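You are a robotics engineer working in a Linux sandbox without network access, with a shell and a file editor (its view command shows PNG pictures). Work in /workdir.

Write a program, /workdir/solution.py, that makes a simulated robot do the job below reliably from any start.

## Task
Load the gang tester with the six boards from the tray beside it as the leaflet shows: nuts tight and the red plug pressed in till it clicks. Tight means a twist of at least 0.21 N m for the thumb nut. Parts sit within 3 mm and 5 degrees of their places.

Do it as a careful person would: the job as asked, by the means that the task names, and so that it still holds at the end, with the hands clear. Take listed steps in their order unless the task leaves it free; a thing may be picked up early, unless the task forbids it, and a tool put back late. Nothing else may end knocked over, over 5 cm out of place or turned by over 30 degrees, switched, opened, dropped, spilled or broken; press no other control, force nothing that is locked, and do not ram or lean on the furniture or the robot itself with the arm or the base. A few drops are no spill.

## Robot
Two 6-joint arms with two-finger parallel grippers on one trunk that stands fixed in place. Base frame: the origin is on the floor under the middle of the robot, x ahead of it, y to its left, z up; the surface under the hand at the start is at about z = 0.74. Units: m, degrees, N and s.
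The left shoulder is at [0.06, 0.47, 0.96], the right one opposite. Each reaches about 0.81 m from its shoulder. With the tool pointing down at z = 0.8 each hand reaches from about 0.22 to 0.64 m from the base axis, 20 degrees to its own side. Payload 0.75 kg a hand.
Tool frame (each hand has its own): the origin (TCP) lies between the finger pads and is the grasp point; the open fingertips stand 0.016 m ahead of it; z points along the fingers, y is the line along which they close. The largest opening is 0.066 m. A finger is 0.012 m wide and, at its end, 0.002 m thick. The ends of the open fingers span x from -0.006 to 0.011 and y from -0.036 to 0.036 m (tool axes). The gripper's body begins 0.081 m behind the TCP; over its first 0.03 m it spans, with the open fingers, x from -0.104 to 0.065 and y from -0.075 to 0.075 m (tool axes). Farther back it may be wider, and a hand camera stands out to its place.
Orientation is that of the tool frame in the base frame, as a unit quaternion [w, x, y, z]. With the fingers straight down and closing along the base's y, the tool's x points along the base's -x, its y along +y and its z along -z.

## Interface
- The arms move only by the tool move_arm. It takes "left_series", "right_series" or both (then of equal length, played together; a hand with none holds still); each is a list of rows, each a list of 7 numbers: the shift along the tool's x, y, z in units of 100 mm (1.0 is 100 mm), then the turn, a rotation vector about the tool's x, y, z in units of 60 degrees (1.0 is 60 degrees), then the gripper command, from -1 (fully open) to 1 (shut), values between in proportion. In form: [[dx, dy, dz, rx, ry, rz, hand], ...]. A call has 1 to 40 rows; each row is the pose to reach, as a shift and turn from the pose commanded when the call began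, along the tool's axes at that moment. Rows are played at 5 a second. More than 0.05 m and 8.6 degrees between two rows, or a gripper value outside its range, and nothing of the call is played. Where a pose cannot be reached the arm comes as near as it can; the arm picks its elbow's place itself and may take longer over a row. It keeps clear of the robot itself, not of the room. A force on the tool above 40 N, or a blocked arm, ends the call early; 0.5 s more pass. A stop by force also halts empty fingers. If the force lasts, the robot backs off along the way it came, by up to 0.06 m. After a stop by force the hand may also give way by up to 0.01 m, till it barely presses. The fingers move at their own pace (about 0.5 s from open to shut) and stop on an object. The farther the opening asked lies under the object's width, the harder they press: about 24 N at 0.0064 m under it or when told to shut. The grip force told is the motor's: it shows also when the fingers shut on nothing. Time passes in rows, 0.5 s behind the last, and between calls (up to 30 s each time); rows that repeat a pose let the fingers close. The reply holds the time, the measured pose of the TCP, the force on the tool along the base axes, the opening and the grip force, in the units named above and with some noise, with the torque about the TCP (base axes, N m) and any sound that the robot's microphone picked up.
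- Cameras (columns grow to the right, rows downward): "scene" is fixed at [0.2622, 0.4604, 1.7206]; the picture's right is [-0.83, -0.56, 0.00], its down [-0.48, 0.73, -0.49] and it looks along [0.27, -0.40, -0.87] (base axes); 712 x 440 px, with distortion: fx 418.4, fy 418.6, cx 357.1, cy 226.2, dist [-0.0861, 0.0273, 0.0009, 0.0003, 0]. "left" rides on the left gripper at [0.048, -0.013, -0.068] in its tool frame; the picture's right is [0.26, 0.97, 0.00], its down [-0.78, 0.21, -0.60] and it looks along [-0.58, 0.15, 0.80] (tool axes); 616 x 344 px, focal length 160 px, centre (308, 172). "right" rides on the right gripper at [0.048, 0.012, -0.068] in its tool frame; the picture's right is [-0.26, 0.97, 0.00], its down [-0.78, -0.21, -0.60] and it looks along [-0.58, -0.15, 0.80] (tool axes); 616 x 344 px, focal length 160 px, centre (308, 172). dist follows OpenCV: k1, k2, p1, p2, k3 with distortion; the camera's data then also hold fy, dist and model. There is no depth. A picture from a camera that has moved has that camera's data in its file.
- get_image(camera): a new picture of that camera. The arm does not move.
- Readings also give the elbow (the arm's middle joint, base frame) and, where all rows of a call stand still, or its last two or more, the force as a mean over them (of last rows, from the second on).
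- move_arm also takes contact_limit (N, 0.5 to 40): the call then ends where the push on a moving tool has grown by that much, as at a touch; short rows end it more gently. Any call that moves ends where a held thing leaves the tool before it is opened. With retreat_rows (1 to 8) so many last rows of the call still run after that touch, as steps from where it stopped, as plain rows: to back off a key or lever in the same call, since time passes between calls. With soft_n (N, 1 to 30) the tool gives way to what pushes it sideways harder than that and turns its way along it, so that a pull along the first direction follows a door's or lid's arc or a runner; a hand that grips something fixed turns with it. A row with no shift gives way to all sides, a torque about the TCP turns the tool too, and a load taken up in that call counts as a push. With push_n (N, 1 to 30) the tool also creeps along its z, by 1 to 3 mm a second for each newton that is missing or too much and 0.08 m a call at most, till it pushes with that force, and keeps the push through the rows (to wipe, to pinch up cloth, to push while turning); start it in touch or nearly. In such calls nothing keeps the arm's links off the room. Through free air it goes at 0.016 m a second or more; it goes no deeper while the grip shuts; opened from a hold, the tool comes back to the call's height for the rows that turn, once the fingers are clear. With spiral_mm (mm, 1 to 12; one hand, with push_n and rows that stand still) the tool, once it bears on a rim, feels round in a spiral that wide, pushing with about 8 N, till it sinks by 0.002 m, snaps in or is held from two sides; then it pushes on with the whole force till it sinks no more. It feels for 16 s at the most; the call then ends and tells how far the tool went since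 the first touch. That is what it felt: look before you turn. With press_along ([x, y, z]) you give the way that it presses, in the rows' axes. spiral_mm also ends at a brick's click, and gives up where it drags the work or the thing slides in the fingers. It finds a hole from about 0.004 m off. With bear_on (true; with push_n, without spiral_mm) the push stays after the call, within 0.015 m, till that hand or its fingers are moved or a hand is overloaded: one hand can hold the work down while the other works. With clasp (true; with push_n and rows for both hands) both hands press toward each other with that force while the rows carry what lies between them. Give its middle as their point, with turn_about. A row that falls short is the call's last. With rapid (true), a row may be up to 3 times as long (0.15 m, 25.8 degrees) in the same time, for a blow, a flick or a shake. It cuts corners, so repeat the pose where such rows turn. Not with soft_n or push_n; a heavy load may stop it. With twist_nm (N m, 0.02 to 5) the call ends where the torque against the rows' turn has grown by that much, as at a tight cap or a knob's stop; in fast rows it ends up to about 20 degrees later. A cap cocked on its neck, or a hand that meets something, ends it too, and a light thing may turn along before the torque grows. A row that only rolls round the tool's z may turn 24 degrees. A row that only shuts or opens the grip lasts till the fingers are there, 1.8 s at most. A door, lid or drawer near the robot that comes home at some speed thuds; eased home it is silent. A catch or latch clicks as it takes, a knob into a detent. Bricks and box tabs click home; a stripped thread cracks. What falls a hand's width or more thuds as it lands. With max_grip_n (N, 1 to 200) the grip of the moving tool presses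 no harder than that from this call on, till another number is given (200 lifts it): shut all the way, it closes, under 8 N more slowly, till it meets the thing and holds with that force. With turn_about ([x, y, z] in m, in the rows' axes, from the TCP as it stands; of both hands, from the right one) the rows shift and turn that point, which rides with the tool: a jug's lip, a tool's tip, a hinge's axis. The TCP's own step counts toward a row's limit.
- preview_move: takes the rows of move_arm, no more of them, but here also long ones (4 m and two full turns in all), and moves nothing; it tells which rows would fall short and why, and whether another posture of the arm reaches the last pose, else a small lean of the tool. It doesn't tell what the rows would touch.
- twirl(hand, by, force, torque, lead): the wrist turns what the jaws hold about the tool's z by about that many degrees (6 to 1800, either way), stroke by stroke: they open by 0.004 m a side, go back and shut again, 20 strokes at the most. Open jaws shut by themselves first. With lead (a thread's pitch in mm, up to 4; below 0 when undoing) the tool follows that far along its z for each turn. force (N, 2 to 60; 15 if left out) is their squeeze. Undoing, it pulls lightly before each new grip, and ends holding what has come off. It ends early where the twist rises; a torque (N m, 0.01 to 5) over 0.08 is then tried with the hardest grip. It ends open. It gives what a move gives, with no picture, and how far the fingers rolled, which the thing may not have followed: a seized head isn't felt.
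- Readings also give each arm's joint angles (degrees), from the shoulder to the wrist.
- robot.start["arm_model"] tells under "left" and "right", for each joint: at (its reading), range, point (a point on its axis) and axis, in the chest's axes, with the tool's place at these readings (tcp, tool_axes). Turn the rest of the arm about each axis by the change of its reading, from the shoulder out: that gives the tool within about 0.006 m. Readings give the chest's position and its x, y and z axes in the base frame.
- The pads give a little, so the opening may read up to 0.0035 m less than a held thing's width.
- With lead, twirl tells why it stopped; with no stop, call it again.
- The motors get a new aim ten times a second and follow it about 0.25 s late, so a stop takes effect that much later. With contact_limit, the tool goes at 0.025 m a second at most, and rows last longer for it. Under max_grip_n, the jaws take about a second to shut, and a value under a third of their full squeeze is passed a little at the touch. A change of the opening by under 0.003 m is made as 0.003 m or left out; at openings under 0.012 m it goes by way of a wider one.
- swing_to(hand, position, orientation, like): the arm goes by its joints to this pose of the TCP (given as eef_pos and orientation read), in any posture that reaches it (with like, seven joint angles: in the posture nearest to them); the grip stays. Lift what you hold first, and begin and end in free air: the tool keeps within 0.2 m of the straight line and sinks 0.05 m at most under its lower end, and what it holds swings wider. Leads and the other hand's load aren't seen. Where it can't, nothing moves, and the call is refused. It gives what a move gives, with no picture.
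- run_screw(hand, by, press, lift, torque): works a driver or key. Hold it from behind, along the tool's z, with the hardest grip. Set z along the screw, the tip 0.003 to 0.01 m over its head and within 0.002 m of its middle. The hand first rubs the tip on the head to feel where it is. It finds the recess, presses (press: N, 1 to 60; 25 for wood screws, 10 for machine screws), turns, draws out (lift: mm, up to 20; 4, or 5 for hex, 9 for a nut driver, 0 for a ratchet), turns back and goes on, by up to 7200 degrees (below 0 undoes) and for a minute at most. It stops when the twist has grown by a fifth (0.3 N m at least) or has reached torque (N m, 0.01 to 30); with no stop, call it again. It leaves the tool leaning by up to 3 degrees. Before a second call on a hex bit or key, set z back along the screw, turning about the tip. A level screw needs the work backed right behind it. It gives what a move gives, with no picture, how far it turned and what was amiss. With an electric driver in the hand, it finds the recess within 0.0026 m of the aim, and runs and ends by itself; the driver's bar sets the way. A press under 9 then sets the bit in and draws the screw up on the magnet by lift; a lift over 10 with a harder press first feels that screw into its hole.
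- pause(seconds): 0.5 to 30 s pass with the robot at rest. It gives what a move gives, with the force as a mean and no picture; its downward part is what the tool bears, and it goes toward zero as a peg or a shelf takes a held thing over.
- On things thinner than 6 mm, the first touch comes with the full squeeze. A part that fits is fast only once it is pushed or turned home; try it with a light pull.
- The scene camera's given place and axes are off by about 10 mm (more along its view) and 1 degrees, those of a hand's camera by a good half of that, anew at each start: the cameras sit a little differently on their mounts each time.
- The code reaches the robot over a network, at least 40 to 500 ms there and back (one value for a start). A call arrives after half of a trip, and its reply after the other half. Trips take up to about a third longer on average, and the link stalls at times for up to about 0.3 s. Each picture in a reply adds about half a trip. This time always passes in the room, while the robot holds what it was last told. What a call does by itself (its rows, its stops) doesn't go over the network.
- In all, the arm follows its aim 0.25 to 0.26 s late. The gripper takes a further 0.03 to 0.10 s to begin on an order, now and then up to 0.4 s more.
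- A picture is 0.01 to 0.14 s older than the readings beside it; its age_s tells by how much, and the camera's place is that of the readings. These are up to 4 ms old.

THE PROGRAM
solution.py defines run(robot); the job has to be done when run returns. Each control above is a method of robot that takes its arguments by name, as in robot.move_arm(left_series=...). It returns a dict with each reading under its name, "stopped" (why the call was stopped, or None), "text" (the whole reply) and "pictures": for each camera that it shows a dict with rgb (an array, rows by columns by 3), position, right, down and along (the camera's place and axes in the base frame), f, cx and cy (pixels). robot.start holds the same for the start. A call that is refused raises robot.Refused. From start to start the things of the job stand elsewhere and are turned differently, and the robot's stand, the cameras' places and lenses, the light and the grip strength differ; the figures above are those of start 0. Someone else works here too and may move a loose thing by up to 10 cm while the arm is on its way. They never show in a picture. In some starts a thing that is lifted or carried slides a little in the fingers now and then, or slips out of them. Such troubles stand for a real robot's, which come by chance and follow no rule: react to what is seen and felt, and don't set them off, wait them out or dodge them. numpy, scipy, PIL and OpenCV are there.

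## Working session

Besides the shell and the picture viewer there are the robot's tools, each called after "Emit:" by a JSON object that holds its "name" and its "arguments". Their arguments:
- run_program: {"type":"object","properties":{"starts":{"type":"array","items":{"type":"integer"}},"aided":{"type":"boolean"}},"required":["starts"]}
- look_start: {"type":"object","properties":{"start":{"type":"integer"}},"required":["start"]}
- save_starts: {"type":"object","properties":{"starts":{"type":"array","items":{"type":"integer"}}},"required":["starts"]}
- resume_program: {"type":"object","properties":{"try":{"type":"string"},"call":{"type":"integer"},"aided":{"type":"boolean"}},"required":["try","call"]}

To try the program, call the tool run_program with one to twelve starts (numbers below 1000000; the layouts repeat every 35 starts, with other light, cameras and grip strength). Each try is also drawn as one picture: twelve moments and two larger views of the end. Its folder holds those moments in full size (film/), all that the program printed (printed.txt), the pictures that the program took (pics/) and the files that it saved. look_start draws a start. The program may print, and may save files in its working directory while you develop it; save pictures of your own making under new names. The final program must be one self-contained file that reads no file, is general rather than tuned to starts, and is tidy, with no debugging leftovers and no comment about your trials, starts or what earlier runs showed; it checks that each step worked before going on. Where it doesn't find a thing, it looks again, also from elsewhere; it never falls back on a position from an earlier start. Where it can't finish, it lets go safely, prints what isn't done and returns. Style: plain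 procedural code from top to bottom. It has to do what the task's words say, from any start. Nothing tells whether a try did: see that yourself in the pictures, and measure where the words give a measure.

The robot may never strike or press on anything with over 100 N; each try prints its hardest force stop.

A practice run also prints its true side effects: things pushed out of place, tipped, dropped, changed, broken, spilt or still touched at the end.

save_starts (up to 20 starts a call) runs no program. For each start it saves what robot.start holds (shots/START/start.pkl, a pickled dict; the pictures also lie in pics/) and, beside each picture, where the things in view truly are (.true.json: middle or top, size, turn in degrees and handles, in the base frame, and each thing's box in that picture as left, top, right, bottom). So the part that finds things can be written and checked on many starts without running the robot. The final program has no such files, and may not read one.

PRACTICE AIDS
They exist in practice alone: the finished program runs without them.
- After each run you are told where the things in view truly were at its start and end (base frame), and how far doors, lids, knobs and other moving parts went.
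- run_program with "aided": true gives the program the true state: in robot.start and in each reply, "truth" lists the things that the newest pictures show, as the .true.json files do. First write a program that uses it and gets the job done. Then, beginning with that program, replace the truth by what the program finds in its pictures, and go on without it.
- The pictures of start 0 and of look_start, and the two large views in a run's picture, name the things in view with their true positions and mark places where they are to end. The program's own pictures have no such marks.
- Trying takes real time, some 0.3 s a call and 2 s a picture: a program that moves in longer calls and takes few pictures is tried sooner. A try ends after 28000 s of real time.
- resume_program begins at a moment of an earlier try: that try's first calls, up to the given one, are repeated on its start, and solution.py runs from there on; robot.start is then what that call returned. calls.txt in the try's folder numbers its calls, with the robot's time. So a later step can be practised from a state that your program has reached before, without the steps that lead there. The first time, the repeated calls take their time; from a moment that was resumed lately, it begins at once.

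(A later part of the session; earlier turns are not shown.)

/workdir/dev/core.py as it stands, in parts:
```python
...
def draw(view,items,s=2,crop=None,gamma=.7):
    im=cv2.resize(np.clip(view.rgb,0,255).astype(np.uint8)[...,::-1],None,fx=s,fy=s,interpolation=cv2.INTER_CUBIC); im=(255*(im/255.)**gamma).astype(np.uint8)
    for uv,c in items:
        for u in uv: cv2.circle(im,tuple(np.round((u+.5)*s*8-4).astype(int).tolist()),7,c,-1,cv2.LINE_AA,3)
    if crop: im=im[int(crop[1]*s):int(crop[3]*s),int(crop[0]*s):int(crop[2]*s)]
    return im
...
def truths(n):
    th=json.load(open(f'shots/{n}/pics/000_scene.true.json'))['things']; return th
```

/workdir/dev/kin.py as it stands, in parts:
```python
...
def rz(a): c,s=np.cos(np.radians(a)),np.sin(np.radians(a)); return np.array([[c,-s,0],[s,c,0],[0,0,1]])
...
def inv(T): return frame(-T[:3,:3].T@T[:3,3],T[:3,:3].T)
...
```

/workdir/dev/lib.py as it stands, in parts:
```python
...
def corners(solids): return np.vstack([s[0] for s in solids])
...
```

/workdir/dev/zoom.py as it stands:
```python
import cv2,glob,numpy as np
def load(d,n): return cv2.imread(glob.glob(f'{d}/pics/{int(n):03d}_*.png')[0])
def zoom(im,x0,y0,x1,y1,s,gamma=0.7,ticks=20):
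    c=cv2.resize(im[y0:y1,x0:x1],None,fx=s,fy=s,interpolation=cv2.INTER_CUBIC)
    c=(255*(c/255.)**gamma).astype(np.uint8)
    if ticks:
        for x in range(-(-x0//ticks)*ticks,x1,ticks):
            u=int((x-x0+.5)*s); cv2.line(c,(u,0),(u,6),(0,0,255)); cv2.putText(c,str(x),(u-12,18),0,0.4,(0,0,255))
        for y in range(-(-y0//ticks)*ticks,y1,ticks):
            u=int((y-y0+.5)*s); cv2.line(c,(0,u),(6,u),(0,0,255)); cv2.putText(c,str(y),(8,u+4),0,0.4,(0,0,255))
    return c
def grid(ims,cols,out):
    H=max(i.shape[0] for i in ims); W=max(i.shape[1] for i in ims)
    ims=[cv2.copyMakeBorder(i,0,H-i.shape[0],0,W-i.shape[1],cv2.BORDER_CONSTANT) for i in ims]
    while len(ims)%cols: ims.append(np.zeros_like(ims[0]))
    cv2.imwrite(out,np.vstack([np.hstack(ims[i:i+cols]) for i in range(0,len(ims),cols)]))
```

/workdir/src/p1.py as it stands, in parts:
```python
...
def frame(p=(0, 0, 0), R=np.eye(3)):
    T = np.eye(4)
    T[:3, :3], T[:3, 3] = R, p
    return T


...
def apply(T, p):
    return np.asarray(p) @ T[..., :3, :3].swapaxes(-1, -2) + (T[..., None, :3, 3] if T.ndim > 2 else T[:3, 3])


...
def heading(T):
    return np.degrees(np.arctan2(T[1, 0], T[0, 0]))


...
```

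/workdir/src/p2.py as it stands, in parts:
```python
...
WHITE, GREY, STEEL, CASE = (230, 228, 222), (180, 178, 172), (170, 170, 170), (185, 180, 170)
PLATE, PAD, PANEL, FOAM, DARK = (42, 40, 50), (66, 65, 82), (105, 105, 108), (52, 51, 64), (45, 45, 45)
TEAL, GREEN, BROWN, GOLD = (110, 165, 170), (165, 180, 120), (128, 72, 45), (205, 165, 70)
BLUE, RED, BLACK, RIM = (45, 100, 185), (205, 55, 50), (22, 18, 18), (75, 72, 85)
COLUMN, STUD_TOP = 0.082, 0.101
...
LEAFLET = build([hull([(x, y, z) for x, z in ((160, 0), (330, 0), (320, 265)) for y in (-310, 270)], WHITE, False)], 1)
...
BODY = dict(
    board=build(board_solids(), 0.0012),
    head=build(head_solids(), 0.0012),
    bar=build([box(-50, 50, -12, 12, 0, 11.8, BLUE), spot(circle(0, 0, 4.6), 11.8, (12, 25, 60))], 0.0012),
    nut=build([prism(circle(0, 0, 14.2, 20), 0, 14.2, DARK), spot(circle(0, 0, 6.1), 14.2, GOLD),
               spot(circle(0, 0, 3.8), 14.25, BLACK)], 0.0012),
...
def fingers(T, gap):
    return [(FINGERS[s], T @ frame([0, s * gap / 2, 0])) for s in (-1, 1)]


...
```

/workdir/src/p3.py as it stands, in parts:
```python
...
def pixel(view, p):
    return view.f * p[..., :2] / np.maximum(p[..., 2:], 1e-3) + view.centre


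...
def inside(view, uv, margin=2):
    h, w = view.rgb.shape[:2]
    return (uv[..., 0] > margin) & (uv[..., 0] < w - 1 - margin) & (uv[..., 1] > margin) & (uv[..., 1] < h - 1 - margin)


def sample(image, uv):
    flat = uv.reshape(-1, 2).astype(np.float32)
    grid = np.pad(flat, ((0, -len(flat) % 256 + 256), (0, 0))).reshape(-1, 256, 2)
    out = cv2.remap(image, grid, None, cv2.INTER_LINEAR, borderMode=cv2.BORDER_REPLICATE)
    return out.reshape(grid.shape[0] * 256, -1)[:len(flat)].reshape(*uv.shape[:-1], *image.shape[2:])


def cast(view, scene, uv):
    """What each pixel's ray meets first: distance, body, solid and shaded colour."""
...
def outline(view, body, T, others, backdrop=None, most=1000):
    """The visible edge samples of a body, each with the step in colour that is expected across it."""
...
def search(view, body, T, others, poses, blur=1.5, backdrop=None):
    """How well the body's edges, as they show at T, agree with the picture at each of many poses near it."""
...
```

```bash
cd /workdir; python - <<'EOF'
s=open('src/p2.py').read()
s=s.replace("(42, 40, 50), (66, 65, 82), (105, 105, 108), (52, 51, 64), (45, 45, 45)","(42, 40, 50), (66, 65, 82), (105, 105, 108), (56, 60, 70), (52, 55, 53)")
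s=s.replace("(110, 165, 170), (165, 180, 120), (128, 72, 45), (205, 165, 70)","(110, 165, 170), (165, 188, 145), (120, 82, 55), (205, 175, 90)")
s=s.replace("(45, 100, 185), (205, 55, 50), (22, 18, 18), (75, 72, 85)","(60, 118, 190), (200, 75, 68), (25, 22, 22), (82, 86, 95)")
open('src/p2.py','w').write(s)
EOF
cat > src/p5.py <<'EOF'


# ---------------------------------------------------------------- finding things

TURNS = dict(board=360, head=360, bar=180, nut=10, plug=180, tray=180)
BLOB = dict(board=0.02, head=0.014, bar=0.016, nut=0.009, plug=0.009, tray=0.08)


def coloured(kind, rgb):
    r, g, b = np.moveaxis(rgb, -1, 0)
    dark = rgb.max(-1) < 105
    green = (g > 1.04 * b) & (g > r) & (g > 110) & (r > 0.75 * g)
    return dict(board=green, head=(r > 1.15 * g) & (g > 0.55 * r) & (g > 1.1 * b), bar=(b > 1.3 * g) & (b > 2 * r),
                nut=dark, plug=(r > 1.7 * g) & (r > 1.6 * b), tray=dark | green)[kind]


def blobs(view, kind, floor, scene):
    """Points on a level where the picture has a patch of a thing's colour and size, the clearest first."""
    step, top = BLOB[kind] / 4, 0.8 * BODY[kind].corners[:, 2].max()
    grid = np.stack(np.meshgrid(np.arange(-0.36, 0.28, step), np.arange(-0.65, 0.65, step), [floor + top]), -1)[:, :, 0]
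    p = apply(inv(view.pose), grid)
    uv = pixel(view, p)
    match = coloured(kind, sample(view.rgb, uv)) & inside(view, uv) & (p[..., 2] > 0.02)
    if match.any():
        match[match] = cast(view, scene, uv[match])[0] > np.linalg.norm(p[match], axis=1) - 0.01
    match = match.astype(np.float32)
    merit = cv2.GaussianBlur(match, (0, 0), 4) - cv2.GaussianBlur(match, (0, 0), 9)
    peak = (merit >= cv2.dilate(merit, np.ones((9, 9)))) & (merit > 0.12)
    return (grid[peak] - [0, 0, top])[np.argsort(-merit[peak])]


def recognise(view, kind, point, scene):
    """The best fit of an upright thing near a point, however it is turned."""
    body, tries = BODY[kind], []
    shifts = [frame([x, y, 0], rz(a)) for x, y in BLOB[kind] / 5 * np.array(list(product(range(-4, 5), repeat=2))) for a in (-5, 0, 5)]
    for yaw in range(0, TURNS[kind], 15):
        T = frame(point, rz(yaw))
        merit = search(view, body, T, scene, T @ shifts, 2.5 if kind == 'tray' else 1.3)
        tries.append((merit.max(), T @ shifts[merit.argmax()]))
    tries = [fit(view, body, T, scene, LYING, (3, 2, 2)) for _, T in sorted(tries, key=lambda t: -t[0])[:4]]
    return max(tries, key=lambda f: f.share * min(f.count, 60))


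LYING = [0.01, 0.01, 0.002, 0.4, 0.4, 10]
EOF
cat > dev/t19.py <<'EOF'
exec(open('/workdir/dev/core.py').read())
V=pickle.load(open('dev/views.pkl','rb')); ims=[]
for (n,h),vs in V.items():
  for k,v in enumerate(vs[:2]):
    scene=FIXED+[(LEAFLET,np.eye(4))]+fingers(v.hand,.066); items=[]; t0=time.time(); print(n,h,k)
    for kind in('tray','board','head','bar','nut','plug'):
        res=[]
        for p in blobs(v,kind,.0347 if kind=='board' else 0,scene)[:10]:
            f=recognise(v,kind,p,scene); ok=f.share>.6 and f.count>25
            d=[(np.linalg.norm(np.array(t['centre'][:2])-[.56,-.03]-f.pose[:2,3]),(heading(f.pose)-t['yaw']-90+90*(kind=='bar')+180)%360-180) for t in truths(n) if kind in t['name']]
            d=min(d) if d else (0,0)
            res.append('%s%.2f/%d d%.0f a%.0f z%.0f'%('+' if ok else '-',f.share,f.count,d[0]*1e3,d[1],f.pose[2,3]*1e3))
            items.append((outline(v,BODY[kind],f.pose,scene).uv,(0,255,0) if ok else (0,0,255)))
            if ok and kind=='tray': scene=scene+[(BODY[kind],f.pose)]
        if res: print('   ',kind,' | '.join(res))
    print('   t',round(time.time()-t0,1)); ims.append(draw(v,items,1))
grid(ims[:12],3,'v/a.png')
EOF
python dev/t19.py
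```

```text
2 left 0
    tray +0.73/429 d0 a0 z1 | -0.43/281 d0 a0 z-1 | -0.35/160 d0 a0 z0 | -0.09/254 d0 a0 z0 | -0.35/278 d0 a0 z1
    board +1.00/466 d3 a0 z36 | +0.98/501 d2 a0 z36 | +0.97/272 d3 a0 z36 | +0.98/378 d2 a0 z36 | -0.00/226 d268 a64 z35 | +0.98/248 d3 a1 z36 | -0.41/269 d186 a169 z35 | -0.23/569 d212 a168 z35
    head +0.78/261 d4 a-0 z1 | +0.91/320 d3 a0 z-1 | +0.87/348 d3 a0 z-0 | +0.98/201 d3 a0 z1
    nut -0.31/42 d973 a7 z-0 | -0.22/136 d127 a1 z0 | -0.17/119 d247 a12 z0 | -0.26/57 d636 a12 z-0 | -0.27/45 d509 a2 z-0 | -0.37/125 d239 a2 z0 | -0.20/49 d401 a2 z0 | -0.30/37 d406 a2 z-0 | -0.32/38 d428 a2 z0 | -0.23/26 d418 a2 z0
   t 11.5
2 left 1
    tray -0.20/175 d0 a0 z2
    board -0.14/430 d195 a169 z35 | -0.12/562 d212 a169 z35 | +0.92/578 d3 a0 z36 | +0.92/575 d3 a0 z36 | +0.92/446 d2 a0 z36 | +0.90/561 d2 a0 z36 | +0.93/543 d3 a0 z36 | -0.32/506 d265 a83 z34 | +0.92/285 d3 a0 z36 | -0.20/304 d128 a-91 z36
    head -0.48/64 d23 a-28 z-0 | -0.22/152 d74 a89 z-0
    nut -0.26/66 d152 a2 z-0 | -0.43/58 d129 a3 z-1 | -0.21/141 d513 a12 z-0 | -0.26/129 d549 a12 z0 | -0.16/112 d509 a12 z0 | -0.24/93 d590 a11 z-0 | -0.30/120 d606 a11 z1 | -0.12/139 d834 a13 z0 | -0.43/94 d595 a12 z-0 | -0.39/135 d661 a-0 z-0
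   t 8.7
2 right 0
    tray -0.42/281 d0 a0 z1 | -0.40/232 d0 a0 z2
    board +0.91/385 d1 a0 z35 | +0.93/564 d1 a0 z34 | +0.88/353 d1 a1 z34 | +0.75/567 d1 a0 z34 | +0.73/425 d1 a-0 z33
    head +0.97/351 d1 a0 z0 | +0.98/546 d1 a-0 z0 | +0.98/477 d2 a-1 z-0 | +0.94/324 d1 a-1 z0 | +0.87/208 d2 a1 z1 | +0.89/222 d2 a0 z0
    bar -0.56/225 d10 a-90 z0 | +0.95/205 d1 a90 z1 | -0.31/199 d40 a178 z-0
    nut +0.78/141 d75 a10 z-0 | -0.42/26 d431 a7 z-0 | +0.72/120 d162 a-2 z-0 | -0.27/44 d905 a12 z-0 | -0.43/111 d847 a12 z0 | -0.28/43 d605 a7 z-0 | +0.78/126 d2 a16 z-0 | -0.35/141 d715 a6 z-0 | -0.23/26 d481 a2 z0 | -0.46/26 d446 a12 z0
   t 8.9
2 right 1
    tray -0.39/355 d0 a0 z-0 | -0.16/300 d0 a0 z0
    board -0.28/253 d433 a128 z35
    head +0.95/493 d2 a0 z-0 | +0.95/429 d2 a-0 z0 | +0.93/459 d2 a-1 z0 | +0.93/192 d2 a-0 z1
    bar +0.96/231 d1 a-90 z-0 | -0.44/139 d6 a-90 z-0 | +0.73/331 d3 a90 z0
    nut -0.38/26 d426 a12 z-0 | -0.16/135 d190 a12 z-0 | -0.27/49 d773 a12 z-1 | -0.33/106 d241 a12 z-0 | -0.46/26 d447 a12 z-0 | +0.94/144 d75 a8 z-0 | -0.28/149 d252 a2 z0 | -0.17/124 d261 a12 z0 | +1.00/113 d2 a5 z-0 | -0.48/42 d409 a7 z0
    plug +0.95/149 d0 a0 z-0
   t 5.7
6 left 0
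    tray +0.80/415 d0 a0 z3 | -0.30/343 d0 a0 z0
    board +1.00/448 d4 a0 z36 | +0.99/503 d2 a0 z36 | +0.99/190 d3 a1 z35 | +0.98/194 d3 a0 z36 | +0.99/500 d3 a0 z36 | -0.40/268 d192 a-170 z35 | -0.26/493 d228 a-169 z35 | +0.86/69 d20 a177 z34
    head +0.92/432 d3 a-1 z0 | +0.90/366 d4 a-1 z1 | +0.88/362 d4 a0 z-1 | +0.95/451 d3 a-1 z-0 | +0.88/226 d3 a0 z0 | -0.41/134 d7 a-155 z0
    nut -0.47/34 d531 a10 z-0 | -0.25/51 d666 a15 z-0 | -0.33/43 d953 a15 z-0 | -0.30/109 d286 a20 z0 | -0.38/134 d143 a10 z0 | -0.37/95 d205 a10 z-0 | -0.23/75 d552 a15 z0 | -0.39/127 d164 a19 z0 | -0.29/102 d81 a10 z0 | -0.26/42 d419 a10 z-0
    plug -0.43/147 d0 a0 z0
   t 11.6
6 left 1
    tray +0.70/334 d0 a0 z2
    board +0.98/547 d3 a0 z35 | +0.98/513 d3 a0 z36 | +0.95/576 d3 a0 z36 | -0.21/261 d223 a101 z35 | -0.17/322 d217 a101 z35 | +0.94/281 d2 a1 z35 | -0.30/183 d305 a8 z35 | +0.95/364 d2 a0 z36 | -0.29/173 d230 a9 z35
    head -0.55/202 d28 a179 z-1 | +0.81/167 d6 a89 z1
    bar -0.49/172 d45 a90 z-1
    nut -0.13/116 d554 a10 z-0 | -0.52/65 d128 a10 z0 | -0.37/78 d159 a20 z1 | -0.36/61 d620 a20 z-0 | -0.51/57 d659 a20 z0 | -0.08/158 d997 a20 z0 | -0.09/185 d974 a10 z-0 | -0.07/177 d976 a15 z-0 | -0.06/184 d991 a20 z0 | -0.35/68 d145 a10 z0
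    plug -0.00/0 d0 a0 z0
   t 9.2
6 right 0
    tray +0.61/258 d0 a0 z0 | -0.40/230 d0 a0 z-2 | -0.12/425 d0 a0 z-0
    board +0.87/463 d3 a1 z35 | +0.95/502 d3 a0 z34 | +0.99/290 d3 a1 z35 | -0.51/139 d16 a180 z35
    head +0.98/544 d2 a-0 z0 | +0.87/406 d1 a-1 z-1 | +0.99/575 d2 a0 z0 | +0.98/516 d2 a-0 z1 | +0.82/240 d2 a-0 z1
    bar -0.57/263 d17 a89 z-0 | -0.27/320 d39 a-176 z-0 | -0.56/298 d27 a90 z1
    nut +0.76/152 d71 a17 z-0 | -0.71/21 d707 a15 z0 | +0.77/155 d2 a16 z-0 | -0.24/45 d427 a15 z-0 | -0.25/72 d650 a10 z-0 | -0.25/55 d519 a10 z-0 | -0.24/34 d444 a15 z0 | -0.24/42 d964 a20 z-0 | -0.21/62 d414 a10 z-0 | -0.14/44 d451 a15 z-0
   t 6.5
6 right 1
    tray -0.37/367 d0 a0 z2 | -0.18/279 d0 a0 z-0 | -0.24/169 d0 a0 z-0 | -0.23/247 d0 a0 z2
    board -0.28/348 d416 a102 z35 | -0.22/166 d398 a40 z35
    head +0.96/429 d2 a0 z1 | +0.95/527 d2 a-0 z0 | +0.96/397 d2 a0 z0 | +0.92/389 d2 a-0 z1 | -0.19/376 d137 a-129 z-0
    bar +0.89/351 d2 a90 z-0 | +0.93/351 d2 a90 z-0 | +0.73/237 d2 a90 z1 | +0.73/237 d2 a90 z1 | -0.54/210 d515 a134 z-1 | +0.60/336 d21 a90 z1 | +1.00/350 d2 a-90 z-0
    nut -0.23/44 d441 a20 z-0 | -0.19/113 d270 a20 z-0 | -0.32/25 d910 a10 z1 | +0.75/114 d89 a23 z-0 | +0.87/150 d69 a20 z-0 | -0.21/132 d232 a10 z0 | -0.42/26 d443 a15 z0 | +1.00/143 d2 a18 z-0 | -0.05/94 d628 a20 z0 | -0.46/26 d431 a15 z-0
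    plug +0.99/111 d0 a0 z-0
   t 6.1
9 left 0
    tray +0.69/382 d0 a0 z-3 | -0.36/254 d0 a0 z-3
    board +0.99/501 d1 a0 z36 | +1.00/468 d1 a0 z35 | +0.98/342 d1 a0 z35 | +0.99/292 d1 a1 z36
    head +0.98/456 d3 a0 z1 | +0.97/446 d3 a-0 z1
    nut -0.00/0 d650 a-16 z0 | -0.00/0 d794 a-16 z0 | -0.23/43 d416 a-16 z-0 | -0.32/153 d290 a-7 z-0 | -0.23/53 d664 a-11 z-0 | -0.70/20 d488 a-16 z-0 | -0.00/0 d719 a-16 z0 | -0.37/156 d191 a-11 z-0 | -0.46/26 d886 a-11 z0 | -0.27/56 d952 a-6 z-0
   t 4.3
9 left 1
    tray -0.60/184 d0 a0 z-0
    board +0.93/589 d1 a1 z35 | +0.89/563 d2 a1 z36 | +0.95/595 d3 a1 z36 | -0.30/235 d318 a-39 z35 | +0.92/583 d2 a1 z36 | +0.92/390 d1 a1 z35 | -0.39/164 d152 a-155 z35 | -0.23/188 d253 a37 z35
    nut -0.16/126 d538 a-6 z0 | -0.04/142 d549 a-16 z-0 | -0.25/170 d773 a-10 z-0 | -0.25/162 d838 a-7 z-0 | -0.36/150 d636 a-16 z0 | -0.09/137 d857 a-12 z-0 | -0.16/120 d784 a-16 z0 | -0.28/162 d776 a2 z-0 | -0.12/176 d832 a-5 z0 | -0.10/143 d916 a-11 z0
   t 4.5
9 right 0
    tray -0.45/213 d0 a0 z-2 | -0.36/279 d0 a0 z-2 | -0.35/268 d0 a0 z-1 | -0.22/158 d0 a0 z0
    board +0.77/537 d3 a0 z33 | +0.83/522 d2 a1 z34 | +0.77/587 d3 a0 z32 | -0.41/456 d29 a90 z34
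    head +0.99/550 d3 a-0 z0 | +0.81/407 d3 a0 z1 | +0.69/205 d3 a0 z-0 | +0.84/137 d3 a-178 z-0 | +1.00/132 d3 a-1 z-0
    bar +0.70/347 d4 a90 z-0 | +1.00/293 d2 a90 z1 | +1.00/210 d3 a90 z0
    nut +0.75/140 d100 a-9 z-0 | +0.90/142 d87 a-23 z-0 | -0.46/26 d518 a-6 z0 | +0.87/126 d5 a-23 z-0 | -0.29/49 d936 a-11 z-0 | -0.35/26 d441 a-6 z0 | -0.68/19 d701 a-16 z-0 | -0.34/100 d832 a-6 z-0 | -0.44/114 d738 a-6 z-0 | +0.65/83 d93 a-7 z-0
    plug +0.95/76 d0 a0 z-0
   t 6.4
9 right 1
    tray -0.40/307 d0 a0 z-0 | -0.19/285 d0 a0 z0 | -0.31/157 d0 a0 z0
    board -0.31/403 d463 a127 z35
    head +0.89/529 d3 a-0 z1 | +0.98/452 d3 a-0 z-1 | +0.94/415 d2 a0 z-0 | +0.94/222 d3 a1 z0 | +0.83/289 d3 a0 z0
    bar +0.64/349 d13 a89 z0 | -0.51/200 d516 a134 z0 | -0.40/272 d5 a90 z-0 | +1.00/243 d3 a-90 z0
    nut +0.83/137 d98 a-17 z-0 | -0.46/26 d446 a-6 z0 | -0.14/141 d226 a-16 z0 | -0.29/87 d285 a-11 z0 | +1.00/121 d86 a-6 z-1 | -0.54/26 d437 a-11 z-0 | +1.00/117 d3 a-9 z-1 | -0.19/101 d243 a-6 z-0 | -0.50/138 d406 a-2 z-0 | -0.32/132 d204 a-16 z-0
    plug +0.80/49 d0 a0 z-0
   t 4.8
15 left 0
    tray +0.91/253 d0 a0 z-4 | -0.58/306 d0 a0 z1 | -0.24/324 d0 a0 z1
    board +0.99/465 d1 a1 z36 | -0.24/464 d205 a177 z35 | +1.00/495 d2 a1 z36 | -0.30/449 d175 a176 z35 | +0.98/492 d2 a0 z36 | +1.00/489 d2 a0 z36 | +0.99/274 d2 a1 z36
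    head +0.95/365 d3 a0 z-1 | +0.84/300 d2 a-0 z-0 | +0.97/395 d3 a-0 z-1 | +0.88/448 d3 a-1 z-1 | +0.87/363 d4 a0 z-2
    nut -0.56/109 d197 a2 z0 | -0.00/0 d718 a-6 z0 | -0.00/0 d800 a-6 z0 | -0.00/0 d637 a-6 z0 | -0.28/141 d202 a6 z0 | -0.21/140 d134 a4 z-0 | -0.35/120 d336 a4 z-0 | -0.00/0 d713 a-6 z0 | -0.30/122 d232 a-6 z0 | -0.00/0 d794 a-6 z0
    plug -0.40/106 d0 a0 z-0
   t 6.5
15 left 1
    tray +0.61/357 d0 a0 z2
    board -0.07/441 d171 a-174 z35 | +0.92/558 d2 a0 z37 | +0.98/441 d2 a0 z37 | +0.97/452 d2 a0 z37 | +0.91/511 d3 a0 z37 | +0.94/336 d2 a0 z37 | -0.43/70 d30 a88 z35
    head -0.46/104 d46 a71 z-0
    nut -0.14/79 d561 a-1 z-0 | -0.29/95 d561 a-1 z0 | -0.19/64 d151 a-6 z-0 | -0.14/87 d133 a4 z-0 | -0.39/64 d126 a-6 z-0 | -0.18/100 d559 a4 z0 | -0.10/183 d987 a-6 z0 | -0.09/176 d982 a-6 z-0 | -0.06/184 d997 a4 z-0 | -0.48/27 d630 a-6 z-0
   t 5.0
15 right 0
    tray -0.44/229 d0 a0 z-0 | -0.35/248 d0 a0 z-2 | -0.35/259 d0 a0 z2
    board +0.86/552 d3 a1 z35 | +0.92/561 d3 a0 z35 | +0.77/555 d2 a-0 z35
    head +0.97/527 d3 a0 z-1 | +0.86/354 d3 a-0 z0 | +0.94/386 d2 a-1 z-0 | +0.81/212 d3 a0 z-0
    bar -0.48/238 d21 a89 z-0 | -0.38/278 d32 a90 z-0 | +0.88/147 d3 a-91 z0
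    nut -0.42/26 d421 a-1 z-0 | +0.71/126 d87 a6 z-1 | +0.76/153 d111 a7 z-0 | +0.79/133 d3 a2 z-1 | -0.64/14 d703 a4 z-0 | -0.20/84 d605 a-6 z0 | -0.32/79 d243 a4 z-0 | -0.39/36 d919 a4 z-0 | -0.27/135 d905 a-6 z0 | -0.27/37 d985 a4 z0
    plug +0.99/187 d0 a0 z0
   t 4.4
15 right 1
    tray -0.39/418 d0 a0 z2 | -0.16/237 d0 a0 z-0
    board -0.34/221 d894 a165 z35
    head +0.95/469 d4 a-0 z-0 | +0.96/509 d3 a0 z-0 | +0.90/365 d3 a-1 z0 | +0.89/230 d4 a-1 z1
    bar +0.77/349 d3 a-90 z0 | -0.29/214 d20 a91 z0 | +0.99/295 d3 a-90 z0
    nut -0.19/73 d656 a4 z0 | -0.19/64 d632 a4 z0 | -0.62/16 d809 a4 z-0 | -0.23/117 d268 a-1 z-0 | +0.82/142 d112 a-2 z-0 | -0.38/128 d200 a-6 z0 | +0.91/123 d88 a-1 z-1 | -0.23/134 d240 a4 z-0 | -0.15/125 d220 a4 z0 | +1.00/113 d4 a5 z-1
    plug +0.76/97 d0 a0 z-0
   t 3.3
```

View /workdir/v/a.png

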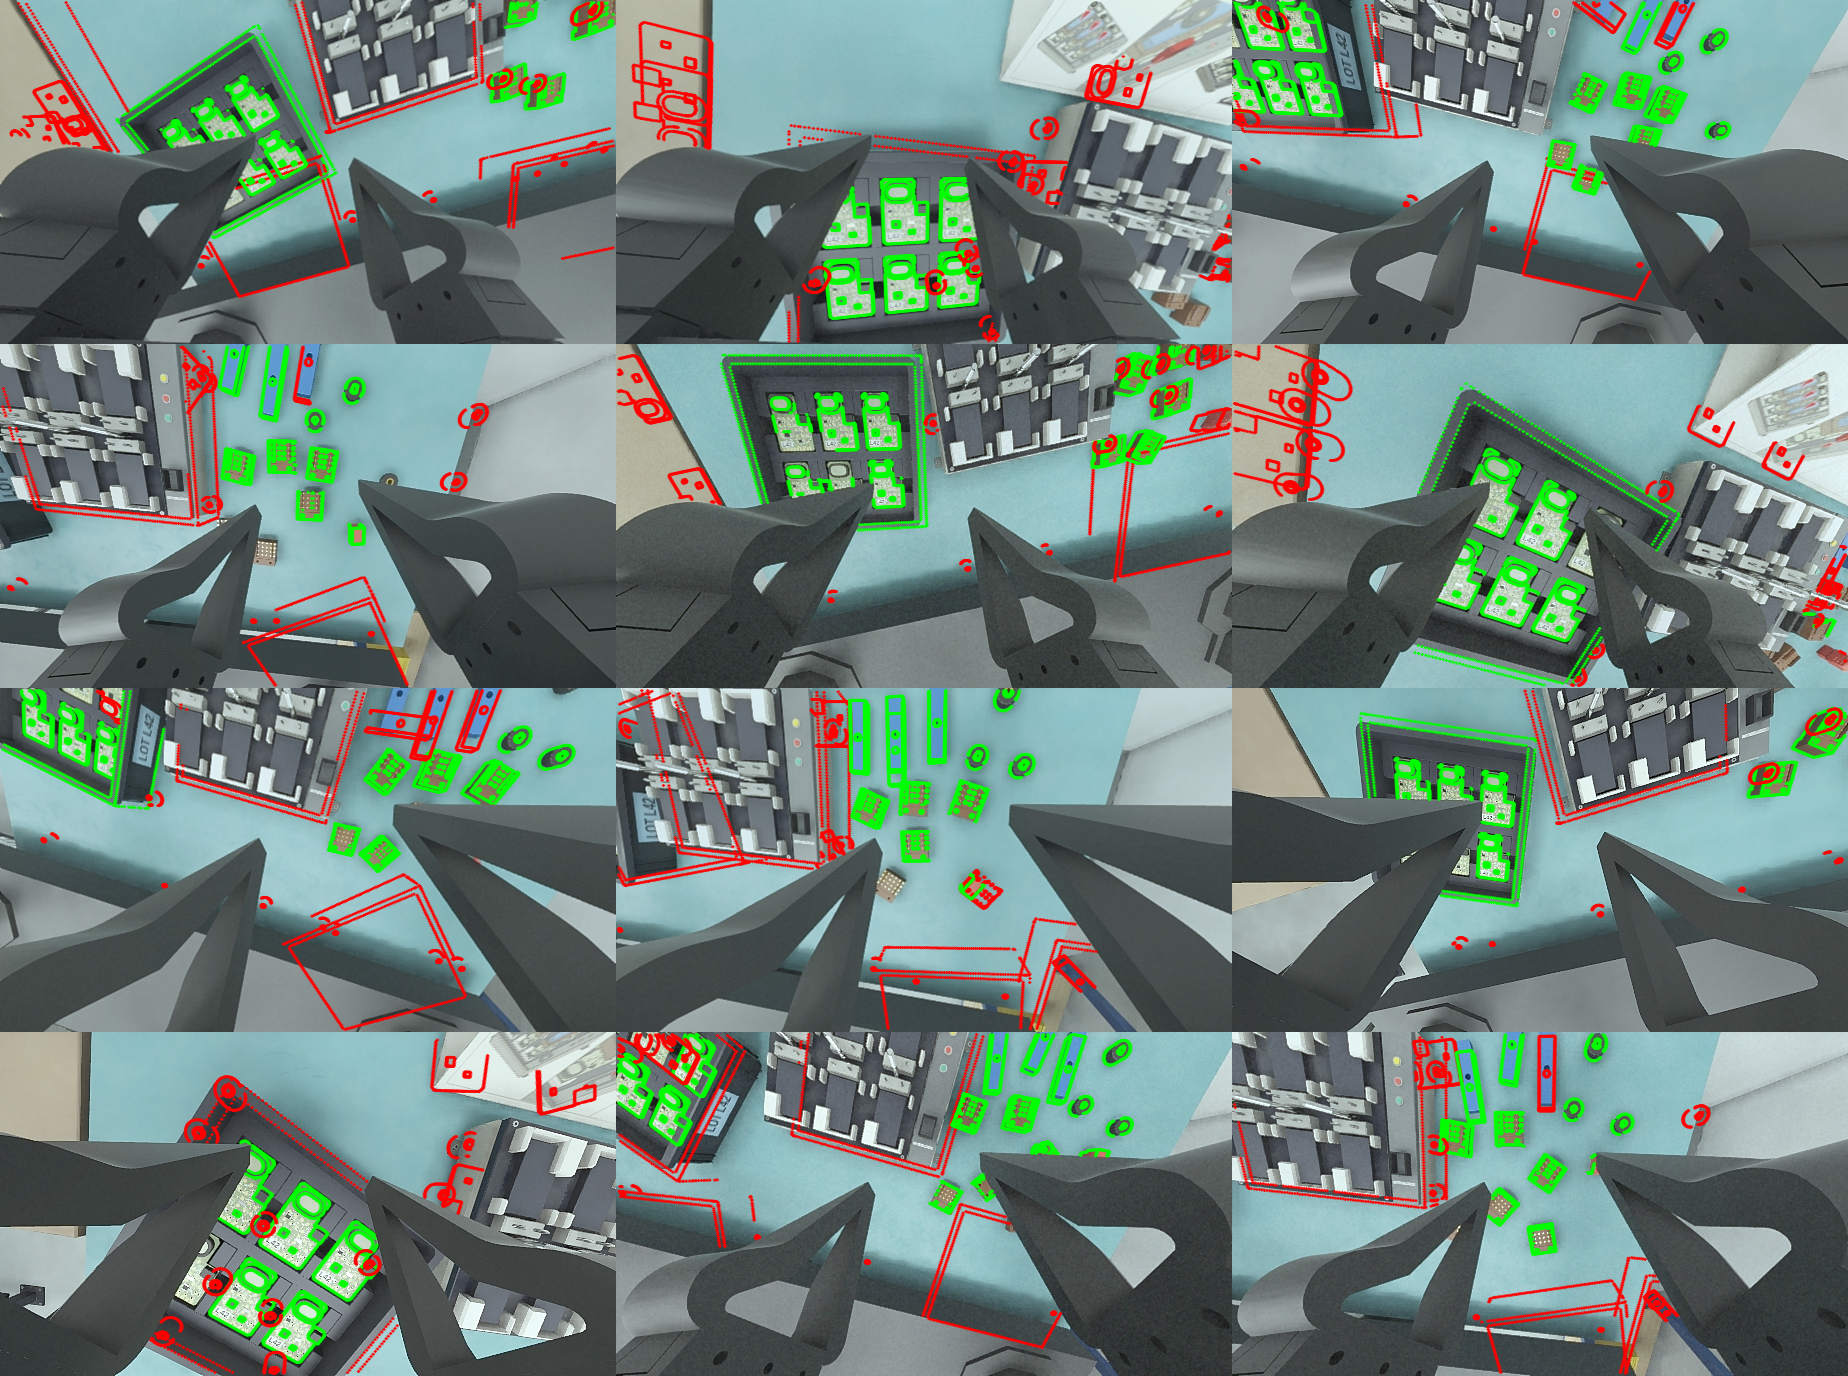

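```bash
cd /workdir; cat > src/p5.py <<'EOF'


# ---------------------------------------------------------------- finding things

# For each kind: the turn after which it looks the same, its patch's size, the edge samples that must show.
LOOKS = dict(tray=(180, 0.08, 200), board=(360, 0.02, 200), head=(360, 0.014, 180), bar=(180, 0.016, 180),
             nut=(10, 0.009, 70), plug=(180, 0.009, 60))
LYING = [0.01, 0.01, 0.002, 0.4, 0.4, 10]
IN_TRAY, ON_TABLE = 0.0347, dict(board=0.0027)


def placed(things, without=None):
    return [(BODY[t.kind], t.pose) for t in things if t is not without and t.pose is not None]


def coloured(kind, rgb):
    r, g, b = np.moveaxis(rgb, -1, 0)
    dark = rgb.max(-1) < 105
    green = (g > 1.1 * b) & (g > 1.04 * r) & (g > 110) & (r > 0.75 * g)
    return dict(board=green, head=(r > 1.08 * g) & (g > 0.55 * r) & (g > 1.1 * b), bar=(b > 1.3 * g) & (b > 2 * r),
                nut=dark, plug=(r > 1.7 * g) & (r > 1.6 * b), tray=dark | green)[kind]


def patches(view, kind, floor, scene):
    """Points on a level where the picture has a patch of a thing's colour and size that the scene doesn't explain."""
    step, top = LOOKS[kind][1] / 4, 0.8 * BODY[kind].corners[:, 2].max()
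    grid = np.stack(np.meshgrid(np.arange(-0.35, 0.26, step), np.arange(-0.62, 0.58, step), [floor + top]), -1)[:, :, 0]
    p = apply(inv(view.pose), grid)
    uv = pixel(view, p)
    match = coloured(kind, sample(view.rgb, uv)) & inside(view, uv) & (p[..., 2] > 0.02)
    if match.any():
        match[match] = cast(view, scene, uv[match])[0] > np.linalg.norm(p[match], axis=1) + 0.001
    match = match.astype(np.float32)
    merit = cv2.GaussianBlur(match, (0, 0), 4) - cv2.GaussianBlur(match, (0, 0), 9)
    peak = (merit >= cv2.dilate(merit, np.ones((9, 9)))) & (merit > 0.09)
    return (grid[peak] - [0, 0, top])[np.argsort(-merit[peak])[:10]]


def recognise(view, kind, T, scene):
    """The best fit of a thing near a pose, however it is turned about the upright."""
    body, (turn, size, least), tries = BODY[kind], LOOKS[kind], []
    steps = product(range(-11, 12) if kind == 'bar' else range(-4, 5), range(-4, 5), (-5, 0, 5))
    shifts = np.array([frame([x * size / 5, y * size / 5, 0], rz(a)) for x, y, a in steps])
    for yaw in range(0, turn, 15):
        S = frame(T[:3, 3], rz(yaw) @ T[:3, :3])
        merit = search(view, body, S, scene, S @ shifts, 2.5 if kind == 'tray' else 1.3)
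        tries.append((merit.max(), S @ shifts[merit.argmax()]))
    tries = [fit(view, body, S, scene, LYING, (3, 2, 2)) for _, S in sorted(tries, key=lambda t: -t[0])[:4]]
    return max(tries, key=lambda f: f.share * min(f.count, least))


def convincing(kind, found):
    return found.share > (0.58 if kind == 'tray' else 0.68) and found.count >= LOOKS[kind][2]


def update(things, view, hand, kinds):
    """Bring the list of loose things up to date from a picture: refit the known, drop the gone, add the new."""
    base = FIXED + hand
    for thing in [t for t in things if t.kind in kinds and t.state == 'loose']:
        scene = base + placed(things, thing)
        T = thing.pose
        shifts = T @ np.array([frame([0.003 * x, 0.003 * y, 0]) for x, y in product(range(-3, 4), repeat=2)])
        S = shifts[search(view, BODY[thing.kind], T, scene, shifts).argmax()]
        found = fit(view, BODY[thing.kind], S, scene, LYING, (3, 2, 2), frame([*S[:2, 3], thing.floor], rz(heading(T))))
        if convincing(thing.kind, found):
            note_fit(thing, found, view)
        elif found.count >= LOOKS[thing.kind][2] and found.share < 0.5:
            things.remove(thing)
    for kind in kinds:
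        for floor in [ON_TABLE.get(kind, 0)] + [IN_TRAY] * (kind == 'board'):
            for point in patches(view, kind, floor, base + [(LEAFLET, np.eye(4))] + placed(things)):
                found = recognise(view, kind, frame(point), base + placed(things))
                if convincing(kind, found):
                    near = [t for t in things if t.kind == kind and t.state == 'loose'
                            and np.linalg.norm(t.pose[:2, 3] - found.pose[:2, 3]) < 2 * LOOKS[kind][1]]
                    if not near:
                        things.append(Record(kind=kind, state='loose', floor=floor, merit=0))
                    note_fit((near or things)[-1], found, view)


def note_fit(thing, found, view):
    distance = np.linalg.norm(found.pose[:3, 3] - view.pose[:3, 3])
    merit = found.share * found.count / distance
    if merit > 0.5 * thing.merit:
        thing.pose, thing.merit, thing.view = found.pose, merit, view
EOF
cat > dev/t19.py <<'EOF'
exec(open('/workdir/dev/core.py').read())
V=pickle.load(open('dev/views.pkl','rb')); ims=[]
for n in(2,6,9,15):
    things=[]; t0=time.time()
    for v in V[n,'left'][:2]+V[n,'right'][:4]:
        update(things,v,fingers(v.hand,.066),list(LOOKS))
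    for kind in LOOKS:
        res=[]
        for f in things:
            if f.kind!=kind: continue
            d=[(np.linalg.norm(np.array(t['centre'][:2])-[.562,-.03]-f.pose[:2,3]),(heading(f.pose)-t['yaw']-90+180)%360-180) for t in truths(n) if kind in t['name']]
            d=min(d) if d else (0,0); res.append('d%.0f a%.0f z%.0f'%(d[0]*1e3,d[1],f.pose[2,3]*1e3))
        print(n,kind,len(res),' | '.join(res))
    print(time.time()-t0)
EOF
python dev/t19.py
```

```text
2 tray 1 d0 a0 z1
2 board 6 d4 a0 z36 | d4 a0 z36 | d4 a0 z36 | d5 a0 z36 | d5 a0 z36 | d5 a0 z36
2 head 6 d24 a180 z0 | d3 a1 z-0 | d3 a0 z1 | d3 a-0 z-0 | d4 a-0 z0 | d4 a-0 z0
2 bar 3 d3 a0 z-0 | d4 a0 z-0 | d3 a-180 z-1
2 nut 3 d162 a1 z-1 | d76 a10 z-0 | d4 a18 z-0
2 plug 1 d0 a0 z-0
22.64685583114624
6 tray 1 d0 a0 z0
6 board 6 d4 a0 z36 | d4 a0 z36 | d5 a0 z36 | d5 a0 z36 | d5 a0 z35 | d5 a1 z35
6 head 6 d4 a-0 z1 | d5 a-0 z0 | d24 a-180 z1 | d5 a-0 z1 | d4 a0 z0 | d3 a0 z-0
6 bar 3 d4 a-0 z0 | d3 a0 z1 | d3 a180 z-1
6 nut 3 d69 a5 z-0 | d4 a11 z-0 | d90 a22 z-0
6 plug 1 d0 a0 z1
31.25701141357422
9 tray 0 
9 board 5 d4 a1 z36 | d3 a1 z35 | d3 a1 z35 | d4 a1 z36 | d5 a1 z36
9 head 6 d5 a0 z-0 | d4 a-0 z-1 | d5 a-0 z1 | d5 a-0 z-0 | d4 a-1 z-1 | d5 a0 z-0
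9 bar 3 d5 a-0 z0 | d5 a-1 z-0 | d5 a-0 z-0
9 nut 3 d86 a-16 z-0 | d100 a-13 z0 | d5 a-3 z-1
9 plug 1 d0 a0 z-1
30.007134199142456
15 tray 1 d0 a0 z0
15 board 6 d4 a0 z37 | d4 a0 z37 | d4 a0 z37 | d4 a0 z37 | d5 a0 z37 | d5 a0 z35
15 head 6 d5 a0 z-1 | d4 a-0 z-1 | d5 a-1 z0 | d5 a-0 z-0 | d5 a-0 z0 | d4 a0 z0
15 bar 2 d5 a-0 z-1 | d5 a180 z0
15 nut 3 d89 a-4 z-1 | d113 a3 z0 | d6 a5 z-1
15 plug 1 d0 a0 z2
26.89794135093689
```

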